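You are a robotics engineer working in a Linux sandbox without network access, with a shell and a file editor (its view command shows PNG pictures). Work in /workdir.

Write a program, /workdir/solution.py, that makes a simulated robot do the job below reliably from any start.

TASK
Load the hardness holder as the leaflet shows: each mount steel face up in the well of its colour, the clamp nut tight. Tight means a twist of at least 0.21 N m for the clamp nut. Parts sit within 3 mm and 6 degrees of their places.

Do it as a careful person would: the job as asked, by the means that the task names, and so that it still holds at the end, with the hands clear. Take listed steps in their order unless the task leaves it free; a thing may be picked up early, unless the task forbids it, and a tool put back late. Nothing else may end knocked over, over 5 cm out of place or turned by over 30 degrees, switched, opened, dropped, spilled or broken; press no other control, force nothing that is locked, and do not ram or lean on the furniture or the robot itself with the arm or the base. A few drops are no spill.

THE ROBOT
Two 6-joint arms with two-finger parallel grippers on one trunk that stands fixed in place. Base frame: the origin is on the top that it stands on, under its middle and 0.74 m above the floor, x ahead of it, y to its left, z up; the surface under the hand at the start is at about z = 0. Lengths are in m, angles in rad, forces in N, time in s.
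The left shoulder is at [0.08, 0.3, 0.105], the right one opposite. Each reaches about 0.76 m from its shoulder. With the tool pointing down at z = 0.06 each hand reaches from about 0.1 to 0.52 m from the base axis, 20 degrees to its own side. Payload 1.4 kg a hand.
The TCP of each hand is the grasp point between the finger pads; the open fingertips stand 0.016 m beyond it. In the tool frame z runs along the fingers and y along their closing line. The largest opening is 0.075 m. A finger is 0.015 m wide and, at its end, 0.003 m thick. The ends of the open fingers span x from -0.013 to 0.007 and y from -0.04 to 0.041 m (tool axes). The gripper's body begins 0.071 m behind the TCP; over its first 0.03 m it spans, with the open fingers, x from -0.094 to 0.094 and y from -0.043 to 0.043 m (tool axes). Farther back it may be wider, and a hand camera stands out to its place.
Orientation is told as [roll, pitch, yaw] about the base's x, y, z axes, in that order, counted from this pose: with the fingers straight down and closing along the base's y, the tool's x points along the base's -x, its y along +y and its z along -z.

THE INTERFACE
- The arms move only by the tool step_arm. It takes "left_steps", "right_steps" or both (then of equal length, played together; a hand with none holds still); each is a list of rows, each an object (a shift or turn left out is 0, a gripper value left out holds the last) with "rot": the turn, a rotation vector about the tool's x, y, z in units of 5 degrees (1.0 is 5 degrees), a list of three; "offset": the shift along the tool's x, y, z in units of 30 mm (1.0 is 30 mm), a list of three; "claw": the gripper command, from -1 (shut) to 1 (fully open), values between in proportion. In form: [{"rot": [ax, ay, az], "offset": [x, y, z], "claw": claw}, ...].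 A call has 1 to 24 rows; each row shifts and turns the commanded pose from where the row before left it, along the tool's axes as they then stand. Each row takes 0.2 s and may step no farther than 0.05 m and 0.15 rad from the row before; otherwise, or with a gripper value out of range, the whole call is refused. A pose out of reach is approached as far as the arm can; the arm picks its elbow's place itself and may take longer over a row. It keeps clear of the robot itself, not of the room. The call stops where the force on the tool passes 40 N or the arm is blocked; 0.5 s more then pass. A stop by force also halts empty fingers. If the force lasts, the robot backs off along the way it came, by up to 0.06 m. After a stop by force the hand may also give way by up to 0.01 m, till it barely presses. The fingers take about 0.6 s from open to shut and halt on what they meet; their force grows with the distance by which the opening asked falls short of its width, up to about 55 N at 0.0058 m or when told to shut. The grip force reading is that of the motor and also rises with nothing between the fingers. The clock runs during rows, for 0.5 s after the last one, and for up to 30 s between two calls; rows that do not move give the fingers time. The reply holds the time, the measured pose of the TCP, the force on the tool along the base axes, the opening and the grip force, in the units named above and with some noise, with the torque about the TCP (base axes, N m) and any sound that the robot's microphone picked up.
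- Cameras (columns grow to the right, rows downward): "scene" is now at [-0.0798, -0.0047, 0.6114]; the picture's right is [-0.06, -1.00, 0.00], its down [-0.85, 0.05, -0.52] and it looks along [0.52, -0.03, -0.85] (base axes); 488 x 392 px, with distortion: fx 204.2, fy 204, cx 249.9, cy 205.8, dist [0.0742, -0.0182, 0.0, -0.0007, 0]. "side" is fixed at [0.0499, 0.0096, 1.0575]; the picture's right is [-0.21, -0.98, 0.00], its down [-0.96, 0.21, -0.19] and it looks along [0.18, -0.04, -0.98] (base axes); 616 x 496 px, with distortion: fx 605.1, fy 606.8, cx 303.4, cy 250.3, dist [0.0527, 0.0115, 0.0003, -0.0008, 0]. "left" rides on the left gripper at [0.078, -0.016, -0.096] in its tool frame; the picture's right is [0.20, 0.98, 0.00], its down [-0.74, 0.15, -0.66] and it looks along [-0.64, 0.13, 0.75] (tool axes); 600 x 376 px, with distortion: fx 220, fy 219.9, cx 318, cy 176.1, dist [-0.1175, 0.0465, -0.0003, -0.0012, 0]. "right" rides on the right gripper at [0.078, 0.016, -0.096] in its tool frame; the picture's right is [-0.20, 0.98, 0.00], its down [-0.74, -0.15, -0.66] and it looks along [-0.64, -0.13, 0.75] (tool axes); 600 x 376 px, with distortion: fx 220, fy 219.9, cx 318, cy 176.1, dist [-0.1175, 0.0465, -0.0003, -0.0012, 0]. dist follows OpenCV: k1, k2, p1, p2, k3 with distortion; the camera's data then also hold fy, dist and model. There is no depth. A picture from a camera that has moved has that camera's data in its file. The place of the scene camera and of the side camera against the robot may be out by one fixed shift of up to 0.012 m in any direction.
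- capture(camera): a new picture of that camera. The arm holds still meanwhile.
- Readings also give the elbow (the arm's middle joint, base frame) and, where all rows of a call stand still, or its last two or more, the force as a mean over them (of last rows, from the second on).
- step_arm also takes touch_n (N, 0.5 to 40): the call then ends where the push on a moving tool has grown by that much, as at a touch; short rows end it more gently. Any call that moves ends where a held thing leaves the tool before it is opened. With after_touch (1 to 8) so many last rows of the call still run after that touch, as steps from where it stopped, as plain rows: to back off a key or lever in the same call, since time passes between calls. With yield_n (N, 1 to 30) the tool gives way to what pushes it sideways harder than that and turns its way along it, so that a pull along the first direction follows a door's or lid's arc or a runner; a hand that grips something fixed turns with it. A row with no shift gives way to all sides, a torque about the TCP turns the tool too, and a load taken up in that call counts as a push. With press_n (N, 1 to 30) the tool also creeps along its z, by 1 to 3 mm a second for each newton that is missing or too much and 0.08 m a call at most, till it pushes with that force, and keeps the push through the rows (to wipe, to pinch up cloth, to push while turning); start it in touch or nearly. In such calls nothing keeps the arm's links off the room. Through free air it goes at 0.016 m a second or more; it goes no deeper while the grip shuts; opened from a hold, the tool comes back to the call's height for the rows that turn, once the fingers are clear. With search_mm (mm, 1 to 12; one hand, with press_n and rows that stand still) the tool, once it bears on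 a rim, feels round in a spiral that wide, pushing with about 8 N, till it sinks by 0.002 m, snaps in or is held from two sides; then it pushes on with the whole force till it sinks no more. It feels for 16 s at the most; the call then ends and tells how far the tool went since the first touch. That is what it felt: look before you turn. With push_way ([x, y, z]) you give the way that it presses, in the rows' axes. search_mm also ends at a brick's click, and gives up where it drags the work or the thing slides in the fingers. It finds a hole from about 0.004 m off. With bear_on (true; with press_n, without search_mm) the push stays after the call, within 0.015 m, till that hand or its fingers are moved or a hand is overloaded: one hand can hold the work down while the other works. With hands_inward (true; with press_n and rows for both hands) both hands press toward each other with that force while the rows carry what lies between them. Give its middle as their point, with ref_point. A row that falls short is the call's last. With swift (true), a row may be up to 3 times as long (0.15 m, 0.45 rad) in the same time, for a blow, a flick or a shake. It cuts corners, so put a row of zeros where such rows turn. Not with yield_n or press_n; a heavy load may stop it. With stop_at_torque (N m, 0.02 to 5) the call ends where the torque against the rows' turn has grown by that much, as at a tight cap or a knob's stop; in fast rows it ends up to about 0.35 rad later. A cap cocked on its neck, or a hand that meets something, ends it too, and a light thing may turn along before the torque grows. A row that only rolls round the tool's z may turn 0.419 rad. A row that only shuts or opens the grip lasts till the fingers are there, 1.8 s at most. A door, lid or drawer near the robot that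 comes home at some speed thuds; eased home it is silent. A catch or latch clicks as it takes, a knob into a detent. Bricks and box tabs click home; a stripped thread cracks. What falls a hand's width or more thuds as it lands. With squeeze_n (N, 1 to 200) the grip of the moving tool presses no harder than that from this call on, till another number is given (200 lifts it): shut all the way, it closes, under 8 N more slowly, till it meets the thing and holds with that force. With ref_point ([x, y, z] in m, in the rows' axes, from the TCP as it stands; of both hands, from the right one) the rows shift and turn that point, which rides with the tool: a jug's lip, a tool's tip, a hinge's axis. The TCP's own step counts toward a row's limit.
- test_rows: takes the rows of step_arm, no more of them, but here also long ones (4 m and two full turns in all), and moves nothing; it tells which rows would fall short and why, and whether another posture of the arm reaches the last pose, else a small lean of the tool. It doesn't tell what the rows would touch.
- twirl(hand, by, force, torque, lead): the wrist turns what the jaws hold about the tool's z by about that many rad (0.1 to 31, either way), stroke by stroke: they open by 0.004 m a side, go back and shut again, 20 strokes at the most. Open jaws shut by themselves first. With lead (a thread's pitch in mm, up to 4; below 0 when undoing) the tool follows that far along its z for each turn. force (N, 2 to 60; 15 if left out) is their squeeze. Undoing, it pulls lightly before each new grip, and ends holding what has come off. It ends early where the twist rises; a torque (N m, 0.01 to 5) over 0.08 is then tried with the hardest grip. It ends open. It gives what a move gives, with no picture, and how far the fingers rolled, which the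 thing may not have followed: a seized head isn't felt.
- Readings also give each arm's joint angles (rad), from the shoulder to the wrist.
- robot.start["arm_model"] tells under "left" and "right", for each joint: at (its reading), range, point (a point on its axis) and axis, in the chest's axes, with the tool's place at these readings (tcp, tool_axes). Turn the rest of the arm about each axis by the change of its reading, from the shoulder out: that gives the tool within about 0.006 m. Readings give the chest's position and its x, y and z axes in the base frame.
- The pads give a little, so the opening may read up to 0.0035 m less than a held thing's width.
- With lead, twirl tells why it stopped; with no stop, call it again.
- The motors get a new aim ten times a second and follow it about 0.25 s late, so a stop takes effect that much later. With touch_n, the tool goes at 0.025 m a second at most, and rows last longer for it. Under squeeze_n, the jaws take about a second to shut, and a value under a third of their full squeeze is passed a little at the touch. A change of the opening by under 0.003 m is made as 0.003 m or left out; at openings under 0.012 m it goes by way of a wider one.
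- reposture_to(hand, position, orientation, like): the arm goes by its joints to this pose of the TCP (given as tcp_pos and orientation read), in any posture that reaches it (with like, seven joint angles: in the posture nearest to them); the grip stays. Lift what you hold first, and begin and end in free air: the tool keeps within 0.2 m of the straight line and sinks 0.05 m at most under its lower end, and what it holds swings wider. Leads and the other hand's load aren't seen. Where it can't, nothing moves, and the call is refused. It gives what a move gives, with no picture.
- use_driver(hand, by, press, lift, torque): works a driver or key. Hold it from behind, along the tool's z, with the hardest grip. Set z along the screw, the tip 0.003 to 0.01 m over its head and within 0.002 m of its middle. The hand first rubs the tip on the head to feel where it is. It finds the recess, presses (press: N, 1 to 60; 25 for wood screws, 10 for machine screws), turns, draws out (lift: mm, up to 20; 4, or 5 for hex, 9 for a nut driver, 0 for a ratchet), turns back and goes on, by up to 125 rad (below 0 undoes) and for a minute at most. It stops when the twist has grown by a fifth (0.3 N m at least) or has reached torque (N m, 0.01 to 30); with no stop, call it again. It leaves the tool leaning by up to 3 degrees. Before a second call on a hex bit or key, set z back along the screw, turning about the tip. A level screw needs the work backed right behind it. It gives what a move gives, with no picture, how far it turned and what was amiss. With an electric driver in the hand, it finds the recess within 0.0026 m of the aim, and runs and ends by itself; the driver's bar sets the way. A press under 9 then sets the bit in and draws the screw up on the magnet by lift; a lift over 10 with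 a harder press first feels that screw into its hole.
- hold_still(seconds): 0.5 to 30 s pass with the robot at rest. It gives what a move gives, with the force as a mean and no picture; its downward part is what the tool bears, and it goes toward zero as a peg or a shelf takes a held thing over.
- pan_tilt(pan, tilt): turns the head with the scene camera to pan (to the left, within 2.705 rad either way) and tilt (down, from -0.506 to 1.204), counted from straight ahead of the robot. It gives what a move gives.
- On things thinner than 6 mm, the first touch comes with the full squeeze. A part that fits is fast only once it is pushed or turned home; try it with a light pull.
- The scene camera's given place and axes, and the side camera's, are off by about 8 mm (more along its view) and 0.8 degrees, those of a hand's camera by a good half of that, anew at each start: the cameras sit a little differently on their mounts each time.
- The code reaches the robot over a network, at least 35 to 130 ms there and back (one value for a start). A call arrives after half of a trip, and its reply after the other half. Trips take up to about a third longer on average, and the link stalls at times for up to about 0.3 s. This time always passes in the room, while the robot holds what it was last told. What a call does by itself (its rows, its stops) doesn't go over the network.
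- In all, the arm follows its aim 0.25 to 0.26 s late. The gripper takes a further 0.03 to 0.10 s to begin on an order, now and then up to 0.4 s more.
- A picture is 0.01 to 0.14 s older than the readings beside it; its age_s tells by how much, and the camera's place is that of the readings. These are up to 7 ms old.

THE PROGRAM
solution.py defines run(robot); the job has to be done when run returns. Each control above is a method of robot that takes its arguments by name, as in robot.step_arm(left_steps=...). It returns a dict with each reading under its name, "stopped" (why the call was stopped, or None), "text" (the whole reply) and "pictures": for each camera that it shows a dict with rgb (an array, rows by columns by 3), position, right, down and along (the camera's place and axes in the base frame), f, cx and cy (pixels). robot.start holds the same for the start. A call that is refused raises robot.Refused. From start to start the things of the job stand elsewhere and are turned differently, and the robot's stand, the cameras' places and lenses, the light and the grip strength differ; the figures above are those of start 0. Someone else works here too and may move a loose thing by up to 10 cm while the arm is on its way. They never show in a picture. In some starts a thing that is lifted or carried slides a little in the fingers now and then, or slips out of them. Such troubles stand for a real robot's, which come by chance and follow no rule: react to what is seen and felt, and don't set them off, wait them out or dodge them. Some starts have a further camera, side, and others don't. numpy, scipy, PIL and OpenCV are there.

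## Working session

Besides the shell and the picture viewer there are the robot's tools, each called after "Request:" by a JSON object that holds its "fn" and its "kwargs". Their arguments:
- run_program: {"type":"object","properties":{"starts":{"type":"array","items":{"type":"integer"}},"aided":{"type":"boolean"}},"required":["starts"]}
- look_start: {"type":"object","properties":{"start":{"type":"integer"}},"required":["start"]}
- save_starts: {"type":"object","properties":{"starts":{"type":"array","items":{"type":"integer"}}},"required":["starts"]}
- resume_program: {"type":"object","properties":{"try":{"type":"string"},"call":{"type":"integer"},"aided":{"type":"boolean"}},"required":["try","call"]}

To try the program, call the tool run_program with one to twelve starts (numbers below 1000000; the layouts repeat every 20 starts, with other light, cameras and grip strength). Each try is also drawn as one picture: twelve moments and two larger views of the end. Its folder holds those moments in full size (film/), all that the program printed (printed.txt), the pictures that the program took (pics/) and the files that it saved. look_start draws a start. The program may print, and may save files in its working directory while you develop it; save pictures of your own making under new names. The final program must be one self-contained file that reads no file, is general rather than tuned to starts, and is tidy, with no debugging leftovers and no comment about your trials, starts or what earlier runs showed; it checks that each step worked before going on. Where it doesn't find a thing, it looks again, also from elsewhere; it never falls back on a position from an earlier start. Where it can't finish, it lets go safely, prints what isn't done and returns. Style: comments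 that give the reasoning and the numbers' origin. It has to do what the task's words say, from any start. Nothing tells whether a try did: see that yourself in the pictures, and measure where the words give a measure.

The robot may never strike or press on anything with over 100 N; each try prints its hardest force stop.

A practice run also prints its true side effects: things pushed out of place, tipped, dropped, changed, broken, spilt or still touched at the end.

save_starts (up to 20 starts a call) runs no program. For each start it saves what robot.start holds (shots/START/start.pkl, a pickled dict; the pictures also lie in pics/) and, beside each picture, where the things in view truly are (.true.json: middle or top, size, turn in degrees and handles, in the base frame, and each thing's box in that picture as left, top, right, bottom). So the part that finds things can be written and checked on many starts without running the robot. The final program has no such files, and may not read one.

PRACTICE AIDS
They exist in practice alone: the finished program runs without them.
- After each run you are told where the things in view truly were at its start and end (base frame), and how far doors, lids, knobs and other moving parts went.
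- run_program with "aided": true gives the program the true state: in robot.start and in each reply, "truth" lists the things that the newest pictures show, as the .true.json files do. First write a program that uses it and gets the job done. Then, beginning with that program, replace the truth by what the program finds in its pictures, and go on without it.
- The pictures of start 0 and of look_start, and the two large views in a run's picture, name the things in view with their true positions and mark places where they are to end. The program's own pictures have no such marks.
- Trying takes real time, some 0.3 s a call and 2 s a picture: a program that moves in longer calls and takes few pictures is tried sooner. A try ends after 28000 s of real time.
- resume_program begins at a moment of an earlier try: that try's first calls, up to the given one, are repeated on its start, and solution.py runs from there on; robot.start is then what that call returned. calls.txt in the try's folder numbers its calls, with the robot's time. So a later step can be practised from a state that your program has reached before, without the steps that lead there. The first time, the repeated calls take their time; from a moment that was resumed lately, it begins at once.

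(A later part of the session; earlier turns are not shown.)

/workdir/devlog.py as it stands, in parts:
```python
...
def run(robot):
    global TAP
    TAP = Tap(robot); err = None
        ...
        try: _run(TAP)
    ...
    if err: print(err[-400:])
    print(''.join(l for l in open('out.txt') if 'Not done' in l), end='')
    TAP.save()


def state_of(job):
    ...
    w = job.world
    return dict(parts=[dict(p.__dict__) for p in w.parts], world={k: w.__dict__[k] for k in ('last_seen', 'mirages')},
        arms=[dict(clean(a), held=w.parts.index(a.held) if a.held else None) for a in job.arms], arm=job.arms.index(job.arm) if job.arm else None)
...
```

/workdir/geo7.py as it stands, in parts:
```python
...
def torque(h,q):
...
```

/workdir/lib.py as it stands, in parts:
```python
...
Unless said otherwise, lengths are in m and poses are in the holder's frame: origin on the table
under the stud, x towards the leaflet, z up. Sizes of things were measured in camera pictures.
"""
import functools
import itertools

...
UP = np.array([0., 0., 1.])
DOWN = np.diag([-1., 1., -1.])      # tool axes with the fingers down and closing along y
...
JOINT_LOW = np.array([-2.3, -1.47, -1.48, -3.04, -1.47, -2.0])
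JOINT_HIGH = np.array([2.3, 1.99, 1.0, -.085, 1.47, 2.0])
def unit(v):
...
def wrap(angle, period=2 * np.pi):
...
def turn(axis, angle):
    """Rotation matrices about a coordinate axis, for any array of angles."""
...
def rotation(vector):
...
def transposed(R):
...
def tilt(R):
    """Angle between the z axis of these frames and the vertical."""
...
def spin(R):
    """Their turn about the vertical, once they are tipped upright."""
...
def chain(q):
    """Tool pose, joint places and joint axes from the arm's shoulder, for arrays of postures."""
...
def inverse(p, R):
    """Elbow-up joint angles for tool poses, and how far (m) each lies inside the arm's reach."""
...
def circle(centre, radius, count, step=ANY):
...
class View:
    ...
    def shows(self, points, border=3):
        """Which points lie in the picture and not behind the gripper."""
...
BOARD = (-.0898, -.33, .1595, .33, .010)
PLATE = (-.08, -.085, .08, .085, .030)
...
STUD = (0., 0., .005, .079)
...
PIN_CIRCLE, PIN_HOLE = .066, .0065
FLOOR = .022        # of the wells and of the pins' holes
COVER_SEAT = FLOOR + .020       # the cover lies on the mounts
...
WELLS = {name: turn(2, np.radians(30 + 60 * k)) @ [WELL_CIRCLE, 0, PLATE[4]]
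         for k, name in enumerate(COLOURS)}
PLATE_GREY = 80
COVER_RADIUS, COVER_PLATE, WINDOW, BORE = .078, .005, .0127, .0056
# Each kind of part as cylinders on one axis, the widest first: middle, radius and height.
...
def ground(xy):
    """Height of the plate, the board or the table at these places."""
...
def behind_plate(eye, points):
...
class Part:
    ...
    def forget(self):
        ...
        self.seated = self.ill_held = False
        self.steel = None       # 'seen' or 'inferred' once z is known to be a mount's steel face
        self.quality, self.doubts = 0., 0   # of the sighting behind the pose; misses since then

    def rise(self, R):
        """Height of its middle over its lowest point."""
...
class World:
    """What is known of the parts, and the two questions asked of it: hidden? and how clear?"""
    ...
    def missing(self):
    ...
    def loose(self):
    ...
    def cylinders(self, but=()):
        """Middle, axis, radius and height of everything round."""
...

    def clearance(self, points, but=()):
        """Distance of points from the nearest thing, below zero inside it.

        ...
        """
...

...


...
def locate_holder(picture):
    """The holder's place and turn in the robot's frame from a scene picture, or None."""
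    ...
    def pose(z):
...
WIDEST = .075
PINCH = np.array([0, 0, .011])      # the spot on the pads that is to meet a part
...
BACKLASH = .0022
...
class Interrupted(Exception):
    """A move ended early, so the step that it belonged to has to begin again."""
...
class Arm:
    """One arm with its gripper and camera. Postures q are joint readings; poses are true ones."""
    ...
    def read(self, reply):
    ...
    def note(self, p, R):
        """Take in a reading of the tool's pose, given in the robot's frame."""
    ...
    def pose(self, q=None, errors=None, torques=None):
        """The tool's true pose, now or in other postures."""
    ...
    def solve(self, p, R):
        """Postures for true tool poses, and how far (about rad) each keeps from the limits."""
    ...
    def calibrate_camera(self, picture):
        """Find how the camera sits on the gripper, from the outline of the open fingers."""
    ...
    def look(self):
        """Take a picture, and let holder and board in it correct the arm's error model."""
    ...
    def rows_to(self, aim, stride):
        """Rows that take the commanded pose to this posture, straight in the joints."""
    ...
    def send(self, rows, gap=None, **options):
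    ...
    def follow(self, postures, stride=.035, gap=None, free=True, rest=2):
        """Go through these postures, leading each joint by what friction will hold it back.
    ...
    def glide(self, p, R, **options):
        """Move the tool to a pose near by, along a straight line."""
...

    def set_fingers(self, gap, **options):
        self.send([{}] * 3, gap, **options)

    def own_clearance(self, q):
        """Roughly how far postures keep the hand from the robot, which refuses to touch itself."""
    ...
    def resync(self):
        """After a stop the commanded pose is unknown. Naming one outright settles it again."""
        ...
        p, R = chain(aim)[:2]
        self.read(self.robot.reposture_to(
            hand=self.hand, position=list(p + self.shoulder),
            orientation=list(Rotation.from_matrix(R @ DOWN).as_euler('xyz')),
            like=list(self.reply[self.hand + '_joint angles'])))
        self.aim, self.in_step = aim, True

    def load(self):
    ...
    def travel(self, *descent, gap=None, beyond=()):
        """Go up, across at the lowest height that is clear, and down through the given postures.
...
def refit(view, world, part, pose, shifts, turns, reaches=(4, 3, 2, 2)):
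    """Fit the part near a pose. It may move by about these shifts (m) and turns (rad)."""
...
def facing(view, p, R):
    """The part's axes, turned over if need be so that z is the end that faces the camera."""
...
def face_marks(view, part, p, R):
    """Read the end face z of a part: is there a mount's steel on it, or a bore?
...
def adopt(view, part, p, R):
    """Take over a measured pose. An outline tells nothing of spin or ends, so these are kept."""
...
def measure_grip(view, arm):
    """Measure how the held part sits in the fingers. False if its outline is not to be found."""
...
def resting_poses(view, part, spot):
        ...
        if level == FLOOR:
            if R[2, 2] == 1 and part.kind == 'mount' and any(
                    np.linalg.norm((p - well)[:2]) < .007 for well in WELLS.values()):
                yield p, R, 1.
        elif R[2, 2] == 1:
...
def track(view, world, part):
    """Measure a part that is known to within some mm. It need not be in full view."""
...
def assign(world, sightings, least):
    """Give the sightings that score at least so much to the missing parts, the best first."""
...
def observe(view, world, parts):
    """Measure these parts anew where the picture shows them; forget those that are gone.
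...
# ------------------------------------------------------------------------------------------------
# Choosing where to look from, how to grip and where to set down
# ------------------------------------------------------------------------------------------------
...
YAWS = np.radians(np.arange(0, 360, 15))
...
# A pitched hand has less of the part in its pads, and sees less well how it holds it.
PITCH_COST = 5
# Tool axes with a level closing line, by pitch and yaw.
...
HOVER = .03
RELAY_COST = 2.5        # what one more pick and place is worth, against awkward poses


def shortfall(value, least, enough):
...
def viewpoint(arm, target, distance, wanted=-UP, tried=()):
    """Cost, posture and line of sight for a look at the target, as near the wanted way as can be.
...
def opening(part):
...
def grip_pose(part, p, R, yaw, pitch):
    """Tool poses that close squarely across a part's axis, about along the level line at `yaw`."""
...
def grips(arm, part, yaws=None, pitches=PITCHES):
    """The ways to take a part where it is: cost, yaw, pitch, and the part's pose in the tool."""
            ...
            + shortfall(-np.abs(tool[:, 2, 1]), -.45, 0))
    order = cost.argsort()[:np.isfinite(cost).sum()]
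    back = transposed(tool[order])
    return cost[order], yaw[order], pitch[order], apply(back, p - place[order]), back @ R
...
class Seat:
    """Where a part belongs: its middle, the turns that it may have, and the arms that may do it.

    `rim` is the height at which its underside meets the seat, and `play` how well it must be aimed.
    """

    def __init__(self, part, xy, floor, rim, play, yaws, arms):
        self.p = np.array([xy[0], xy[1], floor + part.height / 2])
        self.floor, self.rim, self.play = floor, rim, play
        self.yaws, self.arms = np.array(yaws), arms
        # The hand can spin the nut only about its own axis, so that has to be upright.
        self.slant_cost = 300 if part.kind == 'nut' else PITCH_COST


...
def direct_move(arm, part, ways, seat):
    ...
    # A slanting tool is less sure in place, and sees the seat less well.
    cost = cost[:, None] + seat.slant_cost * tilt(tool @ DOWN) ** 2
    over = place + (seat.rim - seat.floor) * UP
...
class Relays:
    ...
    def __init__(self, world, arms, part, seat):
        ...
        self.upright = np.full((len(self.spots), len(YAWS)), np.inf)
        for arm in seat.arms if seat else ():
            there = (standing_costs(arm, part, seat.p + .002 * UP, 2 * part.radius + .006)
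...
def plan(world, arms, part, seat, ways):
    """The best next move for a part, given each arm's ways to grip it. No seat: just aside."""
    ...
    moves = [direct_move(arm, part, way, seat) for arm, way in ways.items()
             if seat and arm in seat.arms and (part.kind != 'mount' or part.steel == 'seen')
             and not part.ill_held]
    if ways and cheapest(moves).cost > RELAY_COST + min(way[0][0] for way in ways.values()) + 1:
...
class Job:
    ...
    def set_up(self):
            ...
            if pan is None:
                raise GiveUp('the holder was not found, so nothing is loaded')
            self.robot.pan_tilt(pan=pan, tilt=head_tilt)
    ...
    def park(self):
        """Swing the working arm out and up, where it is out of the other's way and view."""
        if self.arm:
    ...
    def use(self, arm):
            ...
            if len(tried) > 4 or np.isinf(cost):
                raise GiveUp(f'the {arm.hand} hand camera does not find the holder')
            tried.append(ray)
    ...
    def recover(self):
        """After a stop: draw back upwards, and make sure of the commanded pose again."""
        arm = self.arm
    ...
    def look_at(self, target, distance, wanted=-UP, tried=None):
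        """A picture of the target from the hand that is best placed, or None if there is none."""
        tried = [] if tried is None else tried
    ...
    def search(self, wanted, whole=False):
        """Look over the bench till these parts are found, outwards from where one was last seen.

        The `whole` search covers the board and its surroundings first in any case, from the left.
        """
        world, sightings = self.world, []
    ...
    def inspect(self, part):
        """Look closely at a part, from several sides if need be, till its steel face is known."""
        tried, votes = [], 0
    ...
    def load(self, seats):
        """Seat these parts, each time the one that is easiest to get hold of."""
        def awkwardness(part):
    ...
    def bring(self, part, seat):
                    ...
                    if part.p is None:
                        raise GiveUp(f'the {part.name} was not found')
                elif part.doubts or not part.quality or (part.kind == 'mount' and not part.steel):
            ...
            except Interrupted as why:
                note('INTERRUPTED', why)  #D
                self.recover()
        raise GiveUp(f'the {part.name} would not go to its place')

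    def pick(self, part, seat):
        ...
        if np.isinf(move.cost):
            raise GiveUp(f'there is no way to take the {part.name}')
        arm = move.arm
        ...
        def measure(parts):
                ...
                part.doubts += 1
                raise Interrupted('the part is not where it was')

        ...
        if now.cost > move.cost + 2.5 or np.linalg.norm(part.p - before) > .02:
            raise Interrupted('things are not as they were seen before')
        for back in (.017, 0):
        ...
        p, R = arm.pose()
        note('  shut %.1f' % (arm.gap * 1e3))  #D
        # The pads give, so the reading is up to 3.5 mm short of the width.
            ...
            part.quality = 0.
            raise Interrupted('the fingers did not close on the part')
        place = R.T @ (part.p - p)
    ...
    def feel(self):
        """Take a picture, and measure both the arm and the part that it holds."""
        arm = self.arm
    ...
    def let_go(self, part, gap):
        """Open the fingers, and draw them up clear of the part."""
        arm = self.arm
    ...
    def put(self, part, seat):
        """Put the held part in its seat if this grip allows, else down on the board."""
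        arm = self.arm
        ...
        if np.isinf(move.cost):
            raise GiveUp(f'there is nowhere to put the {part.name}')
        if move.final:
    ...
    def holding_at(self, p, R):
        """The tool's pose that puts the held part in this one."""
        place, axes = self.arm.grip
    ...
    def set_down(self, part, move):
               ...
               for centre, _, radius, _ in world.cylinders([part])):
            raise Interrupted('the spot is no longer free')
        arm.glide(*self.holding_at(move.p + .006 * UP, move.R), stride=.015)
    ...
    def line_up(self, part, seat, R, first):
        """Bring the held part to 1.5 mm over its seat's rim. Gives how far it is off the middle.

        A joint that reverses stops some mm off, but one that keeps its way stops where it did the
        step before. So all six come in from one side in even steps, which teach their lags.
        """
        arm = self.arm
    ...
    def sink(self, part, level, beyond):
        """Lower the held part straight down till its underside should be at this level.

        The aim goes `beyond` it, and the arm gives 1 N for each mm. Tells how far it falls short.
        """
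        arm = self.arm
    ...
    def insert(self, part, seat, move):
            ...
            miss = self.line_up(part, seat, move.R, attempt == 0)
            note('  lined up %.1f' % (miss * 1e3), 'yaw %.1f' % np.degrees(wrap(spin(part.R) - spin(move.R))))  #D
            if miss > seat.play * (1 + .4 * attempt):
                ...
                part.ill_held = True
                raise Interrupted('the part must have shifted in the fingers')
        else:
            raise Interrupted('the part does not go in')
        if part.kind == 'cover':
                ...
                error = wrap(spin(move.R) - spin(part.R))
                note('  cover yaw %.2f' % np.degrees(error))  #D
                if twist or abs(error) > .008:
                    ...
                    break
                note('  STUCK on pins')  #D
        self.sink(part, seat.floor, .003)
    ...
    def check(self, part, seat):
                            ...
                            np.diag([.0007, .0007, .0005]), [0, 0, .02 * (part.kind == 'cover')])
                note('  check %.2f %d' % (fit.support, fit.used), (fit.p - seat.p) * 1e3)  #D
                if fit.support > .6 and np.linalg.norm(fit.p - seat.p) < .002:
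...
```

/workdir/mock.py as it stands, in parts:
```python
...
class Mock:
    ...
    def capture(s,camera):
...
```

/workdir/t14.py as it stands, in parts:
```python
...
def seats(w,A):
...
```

```bash
cd /workdir && cp -r src src_v1 && python3 - <<'EOF'
import re
def sub(f, a, b, n=1):
    s = open(f).read(); assert s.count(a) >= 1, (f, a); open(f, 'w').write(s.replace(a, b) if n == 0 else s.replace(a, b, n))
g = 'src/g_plan.py'
sub(g, '''    """Where a part belongs: its middle, the turns that it may have, and the arms that may do it.

    `rim` is the height at which its underside meets the seat, and `play` how well it must be aimed.
    """

    def __init__(self, part, xy, floor, rim, play, yaws, arms):
        self.p = np.array([xy[0], xy[1], floor + part.height / 2])
        self.floor, self.rim, self.play = floor, rim, play
        self.yaws, self.arms = np.array(yaws), arms
        # The hand can spin the nut only about its own axis, so that has to be upright.
        self.slant_cost = 300 if part.kind == 'nut' else PITCH_COST
''', '''    """Where a part belongs: its middle, and the turns that it may have there.

    Its underside meets the seat at the height `rim`, and ends at the height `floor`.
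    """

    def __init__(self, part, xy, floor, rim, yaws=YAWS):
        self.p = np.array([xy[0], xy[1], floor + part.height / 2])
        self.floor, self.rim, self.yaws = floor, rim, np.array(yaws)
''')
sub(g, 'seat.slant_cost', 'PITCH_COST', 0)
sub(g, 'for arm in seat.arms if seat else ():', 'for arm in arms if seat else ():')
sub(g, '''             if seat and arm in seat.arms and (part.kind != 'mount' or part.steel == 'seen')
             and not part.ill_held]''', '''             if seat and (part.kind != 'mount' or part.steel == 'seen') and not part.ill_held]''')
sub(g, '''    order = cost.argsort()[:np.isfinite(cost).sum()]
    back = transposed(tool[order])''', '''    for move in part.failed:
        if move.arm is arm:
            cost += 2 * np.exp(-(wrap(yaw - move.yaw) / .4) ** 2 - ((pitch - move.pitch) / .3) ** 2)
    order = cost.argsort()[:np.isfinite(cost).sum()]
    back = transposed(tool[order])''')
s = open(g).read()
s += '''def stroke_yaws(arm, p):
    """The yaws, clockwise, through which the upright hand can turn about this point."""
    yaws = -STROKE_STEP * np.arange(-25, 26) - arm.solve(p, DOWN)[0][5]
    q, margin = arm.solve(p + np.zeros((len(yaws), 3)), turn(2, yaws) @ DOWN)
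    fine = (margin > .12) & (arm.own_clearance(q) > .02)
    runs = [[yaw for yaw, _ in run] for ok, run
            in itertools.groupby(zip(yaws, fine), key=lambda entry: entry[1]) if ok]
    return np.array(max(runs, key=len, default=[]))


'''
open(g, 'w').write(s)
sub(g, "RELAY_COST = 2.5        # what one more pick and place is worth, against awkward poses\n", "RELAY_COST = 2.5        # what one more pick and place is worth, against awkward poses\nSTROKE_STEP = .12       # rad; a row of step_arm may turn by 0.15\n")
c = 'src/c_world.py'
sub(c, '''        self.quality, self.doubts = 0., 0   # of the sighting behind the pose; misses since then
''', '''        self.quality, self.doubts = 0., 0   # of the sighting behind the pose; misses since then
        self.failed = []        # the moves that did not get hold of it where it is now
''')
sub(c, '''PLATE_GREY = 80
''', '''PIN_HOLES = [np.array([x, 0, PLATE[4]]) for x in (PIN_CIRCLE, -PIN_CIRCLE)]
PLATE_GREY = 80
''')
f = 'src/f_find.py'
sub(f, '''            if R[2, 2] == 1 and part.kind == 'mount' and any(
                    np.linalg.norm((p - well)[:2]) < .007 for well in WELLS.values()):
''', '''            holes = {'mount': WELLS.values(), 'pin': PIN_HOLES}.get(part.kind, ())
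            if R[2, 2] == 1 and any(np.linalg.norm((p - hole)[:2]) < .007 for hole in holes):
''')
d = 'src/d_arm.py'
sub(d, '''        self.read(self.robot.reposture_to(
            hand=self.hand, position=list(p + self.shoulder),
            orientation=list(Rotation.from_matrix(R @ DOWN).as_euler('xyz')),
            like=list(self.reply[self.hand + '_joint angles'])))
        self.aim, self.in_step = aim, True
''', '''        # If that is refused, the measured pose is the best guess.
        with contextlib.suppress(self.robot.Refused):
            self.read(self.robot.reposture_to(
                hand=self.hand, position=list(p + self.shoulder),
                orientation=list(Rotation.from_matrix(R @ DOWN).as_euler('xyz')),
                like=list(self.reply[self.hand + '_joint angles'])))
            self.aim = aim
        self.in_step = True
''')
sub(d, '''    def set_fingers(self, gap, **options):''', '''    def roll(self, angle):
        """Turn the commanded pose about the tool's z, which leaves the joints' leads as they are."""
        p, R = chain(self.aim)[:2]
        self.send(self.rows_to(inverse(p, R @ turn(2, angle))[0], .045) + [{}] * 3)

    def set_fingers(self, gap, **options):''')
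sub('src/a_geom.py', 'import functools\n', 'import contextlib\nimport functools\n')
EOF
cat > src/h_job.py <<'EOF'
# ------------------------------------------------------------------------------------------------
# The job
# ------------------------------------------------------------------------------------------------

SQUEEZE = 45            # N; the parts are solid, and this keeps them from swivelling at a touch
PLAY = .0008            # how well a part is aimed: the seats have 0.5 mm of room, and chamfers
THREAD_START = STUD[3] - .004       # the stud's tip is plain, so the nut drops on this far
THREAD_PITCH = .0015
NUT_OPENING = .05       # passes the nut's corners, 35.5 mm across, with 7 mm to spare
# The task asks for 0.21 N m. The reading holds up to 0.09 of friction and scatters by 0.04.
TIGHT = .42


class GiveUp(Exception):
    """A step cannot be carried on; the message says why."""


class Job:
    def __init__(self, robot):
        self.robot, self.world, self.arms, self.arm = robot, World(), [], None
        self.tight = False

    def run(self):
        world = self.world
        self.set_up()
        self.search(world.parts, whole=True)
        # The leaflet has all the bolts' heads towards the robot.
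        mounts = {part: Seat(part, WELLS[part.colour], FLOOR, PLATE[4], [0.])
                  for part in world.mounts}
        pins = {part: Seat(part, hole, FLOOR, PLATE[4]) for part, hole in zip(world.pins, PIN_HOLES)}
        # The cover will hide them for good, so they are all looked over once more before it goes on.
        for _ in range(2):
            self.load(mounts)
            self.review(mounts)
        self.load(mounts)
        self.load(pins)
        floor = COVER_SEAT
        for part, yaws in ((world.cover, [0, np.pi]), (world.washer, YAWS)):
            self.load({part: Seat(part, (0, 0), floor, STUD[3], yaws)})
            floor += part.height
        self.screw_down(world.nut, floor + world.nut.height / 2)

    def leave(self):
        """Set down whatever is still held, and draw the hand clear."""
        for _ in range(4):
            try:
                self.free_hand()
                return self.park()
            except Interrupted:
                self.recover()

    # -- the arms take turns --

    def set_up(self):
        picture = self.robot.start['pictures']['scene']
        for pan, head_tilt in ((0, 1.), (-.3, .9), (.3, .9), (0, 1.2), (None, None)):
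            found = locate_holder(picture)
            if found:
                break
            if pan is None:
                raise GiveUp('the holder was not found')
            self.robot.pan_tilt(pan=pan, tilt=head_tilt)
            picture = self.robot.capture(camera='scene')['pictures']['scene']
        for hand in ('right', 'left'):
            arm = Arm(self.robot, hand, self.world, *found)
            arm.calibrate_camera(self.robot.start['pictures'][hand])
            p, R = arm.pose()
            arm.glide(p + [-.02, 0, .05], R)
            self.arms.append(arm)
        self.arm = self.arms[0]

    def park(self):
        """Swing the working arm out and up, where it is out of the other's way and view."""
        if self.arm:
            self.arm.travel(np.array([.5 * self.arm.side, .1, -.1, -.25, 0, 0]))
        self.arm = None

    def use(self, arm):
        if self.arm is not arm:
            self.park()
        self.arm, tried = arm, []
        while not arm.anchored:
            cost, posture, ray = viewpoint(arm, np.array([0, .02 * arm.side, PLATE[4]]), .26,
                                           tried=tried)
            if len(tried) > 4 or np.isinf(cost):
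                raise GiveUp(f'the {arm.hand} hand camera does not find the holder')
            tried.append(ray)
            arm.travel(posture)
            arm.look()

    def recover(self):
        """After a stop: draw back upwards, and make sure of the commanded pose again."""
        arm = self.arm
        if arm and not arm.in_step:
            with contextlib.suppress(Interrupted):
                p, R = arm.pose()
                arm.glide(p + .03 * UP, R, free=False)
            arm.resync()

    # -- looking --

    def look_at(self, target, distance, wanted=-UP, tried=None):
        """A picture of the target from the hand that is best placed, or None if there is none."""
        tried = [] if tried is None else tried
        choices = [viewpoint(arm, target, distance, wanted, tried) + (arm,) for arm in self.arms]
        cost, posture, ray, arm = min(choices, key=lambda c: c[0] + .8 * (c[3] is not self.arm))
        if np.isinf(cost):
            return None
        tried.append(ray)
        try:
            self.use(arm)
            arm.travel(posture, gap=WIDEST)
        except Interrupted:
            self.recover()
            return None
        return arm.look()

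    def search(self, wanted, whole=False):
        """Look over the bench till these parts are found, outwards from where one was last seen.

        The `whole` search covers the board and its surroundings first in any case, from the left.
        """
        world, sightings = self.world, []
        spots = np.mgrid[-.16:.161:.04, -.42:.421:.04, 0:1].reshape(3, -1).T
        spots[:, 2] = ground(spots) + .01
        usual = np.abs(spots[:, 1] - .02) < .37
        order = (np.abs(spots[:, 1]) + (spots[:, 1] < -.03) + 2 * ~usual if whole
                 else np.linalg.norm(spots - world.last_seen, axis=1))
        tried = []
        for least in (.5, .35):
            unseen = np.ones(len(spots), bool)
            while unseen.any():
                if not (whole and (unseen & usual).any()):
                    assign(world, sightings, least if whole else .6)
                    if all(part.p is not None for part in wanted):
                        return
                first = np.flatnonzero(unseen)[order[unseen].argmin()]
                near = unseen & (np.linalg.norm(spots - spots[first], axis=1) < .13)
                unseen[first] = False
                view = self.look_at(spots[near].mean(0), .26, tried=list(tried))
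                if view:
                    sightings += observe(view, world, world.loose())
                    ray = spots - view.p
                    unseen &= ~(view.shows(circle([0, 0, 0], .018, 4)[:, None, :3] + spots).all(0)
                                & (np.linalg.norm(ray, axis=1) < .36) & (unit(ray)[:, 2] < -.68)
                                & ~behind_plate(view.p, spots))
                    note('search', [p.name for p in world.missing()])  #D
            assign(world, sightings, least)
            if all(part.p is not None for part in wanted):
                return
            # The second round looks on a slant, which brings other glare and other shadows.
            tried, whole = [-UP], False

    def inspect(self, part):
        """Look closely at a part, from several sides if need be, till its steel face is known."""
        tried, votes = [], 0
        for attempt in range(5):
            axis = part.R[:, 2] * (-1) ** attempt
            wanted = -unit(UP + axis) if abs(axis[2]) < .5 else -axis * np.sign(axis[2])
            view = self.look_at(part.p, .17 + 1.6 * part.solids[0][1], wanted, tried)
            if view:
                part.quality = 0.
                before = part.p
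                observe(view, self.world, self.near(part.p))
                note('inspect', part)  #D
                if part.p is None:
                    self.world.mirages.append(((part.kind, part.colour), before))
                    return
                if part.quality and (part.kind != 'mount' or part.steel == 'seen'):
                    return
                R = facing(view, part.p, part.R)
                marks = part.quality and face_marks(view, part, part.p, R)
                if marks and marks[0] < .2:
                    votes -= np.sign(R[:, 2] @ part.R[:, 2])
                # Two looks at a plain end, and none at the other, put the steel on that other.
                if abs(votes) > 1:
                    break
        if votes:
            part.R, part.steel = part.R if votes > 0 else part.R @ DOWN, 'inferred'

    def near(self, p):
        return [part for part in self.world.loose() if part is not self.arm.held
                and part.p is not None and np.linalg.norm(part.p - p) < part.solids[0][1] + .09]

    def check(self, part, place, view):
        """See whether a part sits at its place, in this picture or two more; if not, it is lost."""
        tried = []
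        for attempt in range(3):
            if attempt:
                slant = unit((place - self.arms[attempt - 1].foot) * [1, 1, 0])
                view = self.look_at(place, .17 + part.solids[0][1], unit(slant - 1.5 * UP), tried)
            if view:
                fit = refit(view, self.world, part, (place, turn(2, spin(part.R))),
                            np.diag([.0007, .0007, .0005]), [0, 0, .02 * (part.kind == 'cover')])
                note('  check %.2f %d' % (fit.support, fit.used), (fit.p - place) * 1e3)  #D
                if fit.support > .55 and np.linalg.norm(fit.p - place) < .002:
                    adopt(view, part, fit.p, fit.R)
                    part.seated = True
                    note('SEATED', part)  #D
                    return
        self.world.last_seen = place
        part.forget()

    def review(self, mounts):
        """Look at all the mounts in their wells. One whose steel is askew has to be set again."""
        view = self.look_at(PLATE[4] * UP, .19)
        for part, seat in mounts.items():
            self.check(part, seat.p, view)
            part.seated = part.seated and abs(spin(part.R)) < np.radians(4.5) and tilt(part.R) < 1

    # -- one part after another --

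    def load(self, seats):
        """Seat these parts, each time the one that is easiest to get hold of."""
        def awkwardness(part):
            costs = [-1] if part.p is None else [cost for arm in self.arms
                                                 for cost in grips(arm, part)[0][:1]]
            return failures[part], min(costs, default=np.inf)

        failures = dict.fromkeys(seats, 0)
        while not all(part.seated for part in seats):
            part = min((part for part in seats if not part.seated), key=awkwardness)
            try:
                self.bring(part, seats[part])
            except GiveUp as why:
                note('GAVE UP', why)  #D
                failures[part] += 1
                if failures[part] > 2:
                    raise why
                self.start_afresh(part)

    def start_afresh(self, part):
        """Before another go at a part: drop what was held against it, and clear a neighbour away."""
        with contextlib.suppress(Interrupted, GiveUp):
            self.free_hand()
            self.world.mirages.clear()
            for arm in self.arms:
                arm.barred.clear()
            if part.p is not None:
                part.quality = 0.
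                room = {other: np.linalg.norm(other.p - part.p) - other.solids[0][1] - part.radius
                        for other in self.world.loose() if other.p is not None and other is not part}
                # An open finger and its clearance take up 3 cm.
                if room and min(room.values()) < .03:
                    self.bring(min(room, key=room.get), None)
        self.recover()

    def bring(self, part, seat):
        """Move a part to its seat by whatever steps that takes; with no seat, out of the way."""
        for _ in range(24):
            try:
                if self.arm and self.arm.held is part:
                    self.put(part, seat)
                    if part.seated or not seat:
                        return
                elif self.arm and self.arm.held:
                    self.free_hand()
                elif part.p is None:
                    self.search([part])
                    if part.p is None:
                        raise GiveUp(f'the {part.name} was not found')
                elif part.doubts or not part.quality or (part.kind == 'mount' and not part.steel):
                    self.inspect(part)
                    part.quality, part.doubts = part.quality or 1., 0
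                    part.steel = part.steel or (part.p is not None and 'inferred')
                else:
                    self.pick(part, seat)
            except Interrupted as why:
                note('INTERRUPTED', why)  #D
                self.recover()
        raise GiveUp(f'the {part.name} would not go to its place')

    # -- taking hold --

    def pick(self, part, seat):
        move = plan(self.world, self.arms, part, seat, {arm: grips(arm, part) for arm in self.arms})
        note('plan', part, move)  #D
        if np.isinf(move.cost):
            raise GiveUp(f'there is no way to take the {part.name}')
        try:
            self.use(move.arm)
            self.reach(part, seat, move)
            self.take(part)
        except Interrupted:
            part.failed.append(move)
            raise

    def reach(self, part, seat, move):
        """Bring the open fingers down round a part, measuring it again at every step."""
        world, arm = self.world, self.arm

        def target(back):
            p, R = grip_pose(part, part.p, part.R, move.yaw, move.pitch)
            return p + back * unit(UP - R[2, 1] * R[:, 1]), R

        def measure(parts):
            view = arm.look()
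            fit, part.quality = track(view, world, part), 0.
            observe(view, world, [other for other in parts if other is not part or not fit])
            if fit:
                adopt(view, part, fit.p, fit.R)
                part.quality, part.doubts = 1., 0
            note('  pick', part, arm, part.p is not None and target(0))  #D
            if part.p is None or not part.quality:
                part.doubts += 1
                raise Interrupted('the part is not where it was')

        # The aim will lie about 12 mm under the tool, and it is the aim that the robot judges.
        arm.travel(arm.solve(*target(.035))[0], gap=opening(part),
                   beyond=[arm.solve(*target(-.012))[0]])
        before = part.p
        measure(self.near(part.p))
        now = plan(world, self.arms, part, seat, {arm: grips(arm, part, [move.yaw], [move.pitch])})
        if now.cost > move.cost + 2.5 or np.linalg.norm(part.p - before) > .02:
            raise Interrupted('things are not as they were seen before')
        for back, allowed in ((.017, [.004, .003, .004]), (0, [.002, .003, .0015])):
            for _ in range(3):
                arm.glide(*target(back), stride=.015)
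                measure([part])
                p, R = arm.pose()
                if (np.abs((p - target(back)[0]) @ R) < allowed).all():
                    break

    def take(self, part):
        """Shut the fingers on a part, lift it, and see how it sits in them."""
        arm = self.arm
        arm.set_fingers(0, squeeze_n=SQUEEZE)
        arm.send([{}] * 2)
        p, R = arm.pose()
        note('  shut %.1f' % (arm.gap * 1e3))  #D
        # The pads give, so the reading is up to 3.5 mm short of the width.
        if not -.0055 < arm.gap - 2 * part.radius < .002:
            self.let_go(opening(part))
            part.quality = 0.
            raise Interrupted('the fingers did not close on the part')
        arm.held, arm.grip = part, (R.T @ (part.p - p) * [1, 0, 1], R.T @ part.R)
        self.feel()
        arm.glide(p + .03 * UP, R, stride=.015)
        self.feel()
        # Pinched by its very edge, it would swivel at the first touch.
        reach = abs((arm.grip[0] - PINCH) @ arm.grip[1][:, 2])
        part.ill_held = reach > part.height / 2 + .001 + .002 * (part.kind == 'washer')
        part.failed = []

    def feel(self):
        """Take a picture, and measure both the arm and the part that it holds."""
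        arm = self.arm
        measure_grip(arm.look(), arm)
        note('  feel', arm.held, arm)  #D

    # -- putting down --

    def let_go(self, gap):
        """Open the fingers, and draw them up clear of the part."""
        arm = self.arm
        arm.held = None
        arm.set_fingers(gap)
        p, R = arm.pose()
        arm.glide(p + .04 * unit(UP - R[2, 1] * R[:, 1]), R, stride=.015, free=False)

    def free_hand(self):
        """Set down what is held: on a free spot, or failing that on whatever is under it."""
        part = self.arm and self.arm.held
        for _ in range(3):
            if part and self.arm.held:
                with contextlib.suppress(Interrupted, GiveUp):
                    self.put(part, None)
                self.recover()
        if part and self.arm.held:
            self.sink(part, part.p[2] - part.height / 2 - self.world.drop(part), .003)
            self.let_go(opening(part))
            self.world.last_seen = part.p
            part.forget()

    def put(self, part, seat):
        """Put the held part in its seat if this grip allows, else down on the board."""
        arm = self.arm
        ways = (np.zeros(1), np.zeros(1), np.zeros(1), arm.grip[0][None], arm.grip[1][None])
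        move = plan(self.world, self.arms, part, seat, {arm: ways})
        note('put', part, move)  #D
        if np.isinf(move.cost):
            raise GiveUp(f'there is nowhere to put the {part.name}')
        if move.final:
            self.insert(part, seat, move)
        else:
            self.set_down(part, move)

    def holding_at(self, p, R):
        """The tool's pose that puts the held part in this one."""
        place, axes = self.arm.grip
        return p - R @ axes.T @ place, R @ axes.T

    def set_down(self, part, move):
        arm, world = self.arm, self.world
        arm.travel(arm.solve(*self.holding_at(move.p + .025 * UP, move.R))[0],
                   beyond=[arm.solve(*self.holding_at(move.p - .012 * UP, move.R))[0]])
        view = arm.look()
        measure_grip(view, arm)
        observe(view, world, self.near(move.p))
        if any(np.linalg.norm((centre - move.p)[:2]) < radius + part.solids[0][1] + .008
               for centre, _, radius, _ in world.cylinders([part])):
            raise Interrupted('the spot is no longer free')
        arm.glide(*self.holding_at(move.p + .006 * UP, move.R), stride=.015)
        self.feel()
        # Aiming 3 mm too low makes sure of the touch and presses with some 3 N.
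        p, R = arm.pose()
        arm.glide(p - (part.p[2] - part.rise(part.R) - BOARD[4] + .003) * UP, R, stride=.006,
                  free=False)
        if tilt(part.R) < 1:
            part.R = turn(2, spin(part.R))
        else:
            part.R = rotation(np.cross(part.R[:, 2], unit(part.R[:, 2] * [1, 1, 0]))) @ part.R
        part.p = np.r_[part.p[:2], BOARD[4] + part.rise(part.R)]
        part.quality, part.ill_held = 0., False
        self.let_go(opening(part))
        observe(arm.look(), world, [part])
        note('  set down', part)  #D

    def line_up(self, part, seat, R, first):
        """Bring the held part to 1.5 mm over its seat's rim. Gives how far it is off the middle.

        A joint that reverses stops some mm off, but one that keeps its way stops where it did the
        step before. So all six come in from one side in even steps, which teach their lags.
        """
        arm = self.arm

        def posture(steps):
            p, tool = self.holding_at(seat.p + (seat.rim - seat.floor + .0015) * UP, R)
            q = arm.solve(p, tool)[0]
            step = q - arm.solve(p + .005 * UP, tool)[0]
            step = np.where(np.abs(step) > .004, step, np.copysign(.004, np.round(step, 3) + 1e-6))
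            return np.clip(q - steps * step + BACKLASH * np.sign(step), JOINT_LOW, JOINT_HIGH)

        if first:
            arm.travel(posture(5.5), posture(3), beyond=[arm.solve(
                *self.holding_at(seat.p - .012 * UP, R))[0]])
            self.feel()
        else:
            arm.follow([posture(3.5)], stride=.015)
        for steps in (2, 1, 0):
            arm.follow([posture(steps)], stride=.015)
            if steps < 2:
                self.feel()
        return np.linalg.norm((part.p - part.height / 2 * part.R[:, 2] - seat.p)[:2])

    def sink(self, part, level, beyond):
        """Lower the held part straight down till its underside should be at this level.

        The aim goes `beyond` it, and the arm gives 1 N for each mm. Tells how far it falls short.
        """
        arm = self.arm
        p, R = arm.pose()
        arm.glide(p - (part.p[2] - part.height / 2 - level + beyond) * UP, R, stride=.008,
                  free=False)
        self.feel()
        return part.p[2] - part.height / 2 - level

    def insert(self, part, seat, move):
        """Line the held part up, feel that it goes in, lower it home, let go and look."""
        depth, stuck = min(seat.rim - seat.floor, .006), 0
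        for attempt in range(8):
            miss = self.line_up(part, seat, move.R, attempt == 0)
            note('  lined up %.1f' % (miss * 1e3), 'yaw %.1f' % np.degrees(wrap(spin(part.R) - spin(move.R))))  #D
            if miss > PLAY * (1 + .4 * attempt):
                continue
            if self.sink(part, seat.rim - depth, .007 - depth) < depth / 2:
                break
            note('  STUCK')  #D
            stuck += 1
            if stuck > 2:
                part.ill_held = True
                raise Interrupted('the part must have shifted in the fingers')
        else:
            raise Interrupted('the part does not go in')
        if part.kind == 'cover':
            self.find_pins(part, seat, move)
        self.sink(part, seat.floor, .003)
        self.let_go(2 * part.radius + .007)
        self.check(part, seat.p, self.arm.look())

    def find_pins(self, cover, seat, move):
        """Turn the cover, which is on the stud by now, till its holes go over the guide pins."""
        arm = self.arm
        self.sink(cover, FLOOR + self.world.pins[0].height + .002, 0)
        for twist in (0, .02, -.02, .04, -.04):
            p, R = arm.pose()
            error = wrap(spin(move.R) - spin(cover.R))
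            note('  cover yaw %.2f' % np.degrees(error))  #D
            # 0.008 rad is the holes' 0.5 mm of room, out at the pins.
            if twist or abs(error) > .008:
                arm.glide(p, turn(2, error + twist) @ R, free=False)
            if self.sink(cover, seat.floor + .008, .001) < .003:
                return
            note('  STUCK on pins')  #D
        raise Interrupted('the cover does not go over the pins')

    # -- the nut --

    def screw_down(self, nut, home):
        """Put the nut on and run it down, by strokes of the wrist, till it is tight at `home`."""
        seat = Seat(nut, (0, 0), THREAD_START, STUD[3])
        before = np.inf
        for _ in range(30):
            self.load({nut: seat})
            try:
                yaws = self.reach_nut(nut)
                # The nut's height reads 0.2 mm too high.
                left = (nut.p[2] - home - .0002) / THREAD_PITCH * 2 * np.pi
                note('STATE', nut, self.arm, 'left %.1f' % left, self.arm.pose()[0] * 1e3)  #D
                sinking, before = nut.p[2] < before - .0002, nut.p[2]
                if left > 1.5 and sinking:
                    # Under so light a grip the fingers slip over the corners at 0.2 N m.
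                    self.arm.set_fingers(0, squeeze_n=12)
                    self.arm.send([{}] * 3)
                    self.arm.follow(self.on_nut(nut, yaws[:int(left / STROKE_STEP)])[1:],
                                    free=False, rest=0)
                elif self.tighten(len(yaws) * STROKE_STEP):
                    self.let_go(NUT_OPENING)
                    self.check(nut, home * UP, self.arm.look())
                    self.tight = nut.seated
                    if not self.tight:
                        raise GiveUp('the clamp nut has gone stiff before it was home')
                    return
                self.arm.set_fingers(NUT_OPENING)
            except Interrupted as why:
                note('INTERRUPTED', why)  #D
                with contextlib.suppress(Interrupted):
                    self.arm.set_fingers(NUT_OPENING)
                self.recover()
        raise GiveUp('the clamp nut does not go down')

    def on_nut(self, nut, yaws, lift=0.):
        """The postures of a stroke: the pads are on the nut's flats, and follow its thread."""
        rise = lift + .003 + PINCH[2] - THREAD_PITCH * (yaws[0] - yaws) / (2 * np.pi)
        return self.arm.solve(nut.p + rise[:, None] * UP, turn(2, yaws) @ DOWN)[0]

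    def reach_nut(self, nut):
        """Bring the open fingers round the nut, turned back for a stroke. Gives that stroke's yaws."""
        strokes = {arm: stroke_yaws(arm, nut.p + PINCH) for arm in self.arms}
        self.use(max(strokes, key=lambda arm: len(strokes[arm]) + 6 * (arm is self.arm)))
        arm, yaws = self.arm, strokes[self.arm]
        if len(yaws) < 4:
            raise GiveUp('neither hand can turn the clamp nut')
        if np.linalg.norm(arm.pose()[0] - nut.p - PINCH) < .012:
            q = self.on_nut(nut, yaws[::-1], -THREAD_PITCH / 2)
            arm.follow(q[np.abs(q[:, 5] - arm.q[5]).argmin():][::-2][::-1])
        else:
            arm.travel(self.on_nut(nut, yaws, .03)[0], gap=NUT_OPENING,
                       beyond=self.on_nut(nut, yaws, -.012)[:1])
            for lift in (.015, 0):
                arm.look()
                arm.follow(self.on_nut(nut, yaws, lift)[:1], stride=.015)
        fit = refit(arm.look(), self.world, nut, (nut.p * UP, np.eye(3)),
                    np.diag([.001, .001, .002]), [])
        note('  nut %.2f' % fit.support, fit.p * 1e3)  #D
        if fit.support < .5:
            self.let_go(NUT_OPENING)
            self.check(nut, nut.p * UP, arm.look())
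            raise Interrupted('the nut is not where it was')
        nut.p = fit.p
        return yaws

    def tighten(self, stroke):
        """Turn the nut by small steps in a hard grip. False if the stroke ends before it is tight."""
        arm = self.arm
        arm.set_fingers(0, squeeze_n=50)
        arm.send([{}] * 3)
        if arm.gap < 2 * .0165 - .0055:
            raise Interrupted('the fingers did not close on the nut')
        turned, twists = 0, [0, 0]
        # Once it is home the twist grows by 1 N m for each rad.
        while min(twists[-2:]) < TIGHT:
            step = .1 if twists[-1] < .22 else .03
            turned += step
            if turned > min(stroke, 2.):
                return False
            arm.roll(step)
            twists.append(arm.torque[2])
        note('  twists', np.array(twists) * 100)  #D
        return True


EOF
cat > src/w_run.py <<'EOF'
def run(robot):
    job = Job(robot)
    try:
        job.run()
    except (GiveUp, Interrupted, robot.Refused) as why:
        print(f'Stopped: {why}.')
    with contextlib.suppress(robot.Refused):
        job.leave()
    undone = [f'the {part.name} is not in its place' for part in job.world.loose()]
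    undone += ['the clamp nut is not tight'] * (not job.tight)
    print('Not done: ' + '; '.join(undone) + '.' if undone else 'The holder is loaded and tight.')
EOF
python3 - <<'EOF'
def sub(f, a, b, n=1):
    s = open(f).read(); assert s.count(a) >= 1, (f, a); open(f, 'w').write(s.replace(a, b) if n == 0 else s.replace(a, b, n))
sub('/workdir/src/c_world.py', '''    def clearance(self, points, but=()):''', '''    def drop(self, part):
        """How far a part can be lowered before it meets something."""
        tops = [centre[2] + max(radius * np.hypot(*axis[:2]), height / 2)
                for centre, axis, radius, height in self.cylinders([part])
                if np.linalg.norm((centre - part.p)[:2]) < radius + part.solids[0][1]]
        return part.p[2] - part.rise(part.R) - max([ground(part.p), *tops])

    def clearance(self, points, but=()):''')
sub('/workdir/devlog.py', "if 'Not done' in l)", "if 'Not done' in l or 'Stopped' in l or 'is loaded' in l)")
sub('/workdir/devlog.py', "parts=[dict(p.__dict__) for p in w.parts]", "parts=[dict(p.__dict__, failed=[]) for p in w.parts]")
EOF
cat > build.sh <<'EOF'
#!/bin/bash
# build.sh [dev file]: joins src into solution.py; with no dev file, the clean program
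cd /workdir; cat src/[a-w]_*.py > lib.py
if [ -n "$1" ]; then cat lib.py devlog.py $1 > solution.py; else grep -v '#D$' lib.py > solution.py; fi; python3 -m py_compile solution.py
EOF
: > empty.py; ./build.sh empty.py; cat t14.py; python3 -m pyflakes lib.py 2>&1 | grep -v "'note'" | head
```

```text
# offline planner check on true layouts
from lib import *
from mont import load,truth
import sys,time
np.set_printoptions(precision=1,suppress=True,linewidth=200)
KIND={'polished mount':'mount','guide pin':'pin','window cover':'cover','clamp washer':'washer','clamp nut':'nut'}
def setup(i):
    class R: start=load(i)
    T=truth(i);H=np.array([t['centre'] for t in T if t['name']=='holder base'][0])*[1,1,0];w=World();A=[Arm(R,h,w,H,np.eye(3)) for h in SIDE]
    ms=[t for t in T if t['name']=='polished mount']
    if i==5: ms=sorted(ms,key=lambda t:[.282,.174,.231,.404,.178,.359].index(t['centre'][0]))
    pairs=[(w.mounts[list(COLOURS).index(c)],t) for c,t in zip(('black','red','green','blue','yellow','white'),ms)]+list(zip(w.pins,[t for t in T if t['name']=='guide pin']))+[(p,[t for t in T if KIND.get(t['name'])==p.kind][0]) for p in(w.cover,w.washer,w.nut)]
    for p,t in pairs:
        p.p=np.array(t['centre'])-H;p.R=turn(2,np.radians(t['yaw']+90));p.steel='seen'
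        if t['tilt']>3: p.R=rotation(np.radians(t['tilt'])*np.array([-1,0,0] if p.p[1]>.33 else [0,-1,0]))@p.R
    return w,A
def seats(w,A):
    near=[min(A,key=lambda a:np.linalg.norm(a.foot[:2]))]
    return {**{m:Seat(m,WELLS[m.colour],FLOOR,.03,.001,[0.],A) for m in w.mounts},**{p:Seat(p,(x,0),FLOOR,.03,.001,YAWS,A) for p,x in zip(w.pins,(.066,-.066))},w.cover:Seat(w.cover,(0,0),.042,.079,.001,[0,np.pi],A),w.washer:Seat(w.washer,(0,0),.062,.079,.001,YAWS,A),w.nut:Seat(w.nut,(0,0),.066,.079,.001,YAWS,near)}
if __name__=='__main__':
  for i in eval(sys.argv[1]):
    w,A=setup(i);S=seats(w,A);s='';t0=time.time()
    for group in (w.mounts,w.pins,[w.cover],[w.washer],[w.nut]):
        while any(not p.seated for p in group):
            part=min((p for p in group if not p.seated),key=lambda p:min([np.inf]+[c for a in A for c in grips(a,p)[0][:1]]));s+=' |'+(part.colour[:3] if part.kind=='mount' else part.kind[:3])
            for k in range(5):
                m=plan(w,A,part,S[part],{a:grips(a,part) for a in A})
                if not np.isfinite(m.cost): s+=' NONE';break
                s+=' %s%.0f/%.0f'%(m.arm.hand[0].upper() if m.final else m.arm.hand[0],m.cost,np.degrees(m.pitch))
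                if m.final: break
                if tilt(m.R)<.8: part.R=turn(2,spin(m.R))
                else: z=unit(m.R[:,2]*[1,1,0]);part.R=rotation(np.cross(m.R[:,2],z))@m.R;s+='~'
                part.p=np.r_[m.p[:2],.01+part.rise(part.R)]
            part.p,part.R,part.seated=S[part].p,np.eye(3),True
    print(i,'%.0fs'%(time.time()-t0),s,flush=True)
python3.13: No module named pyflakes
```

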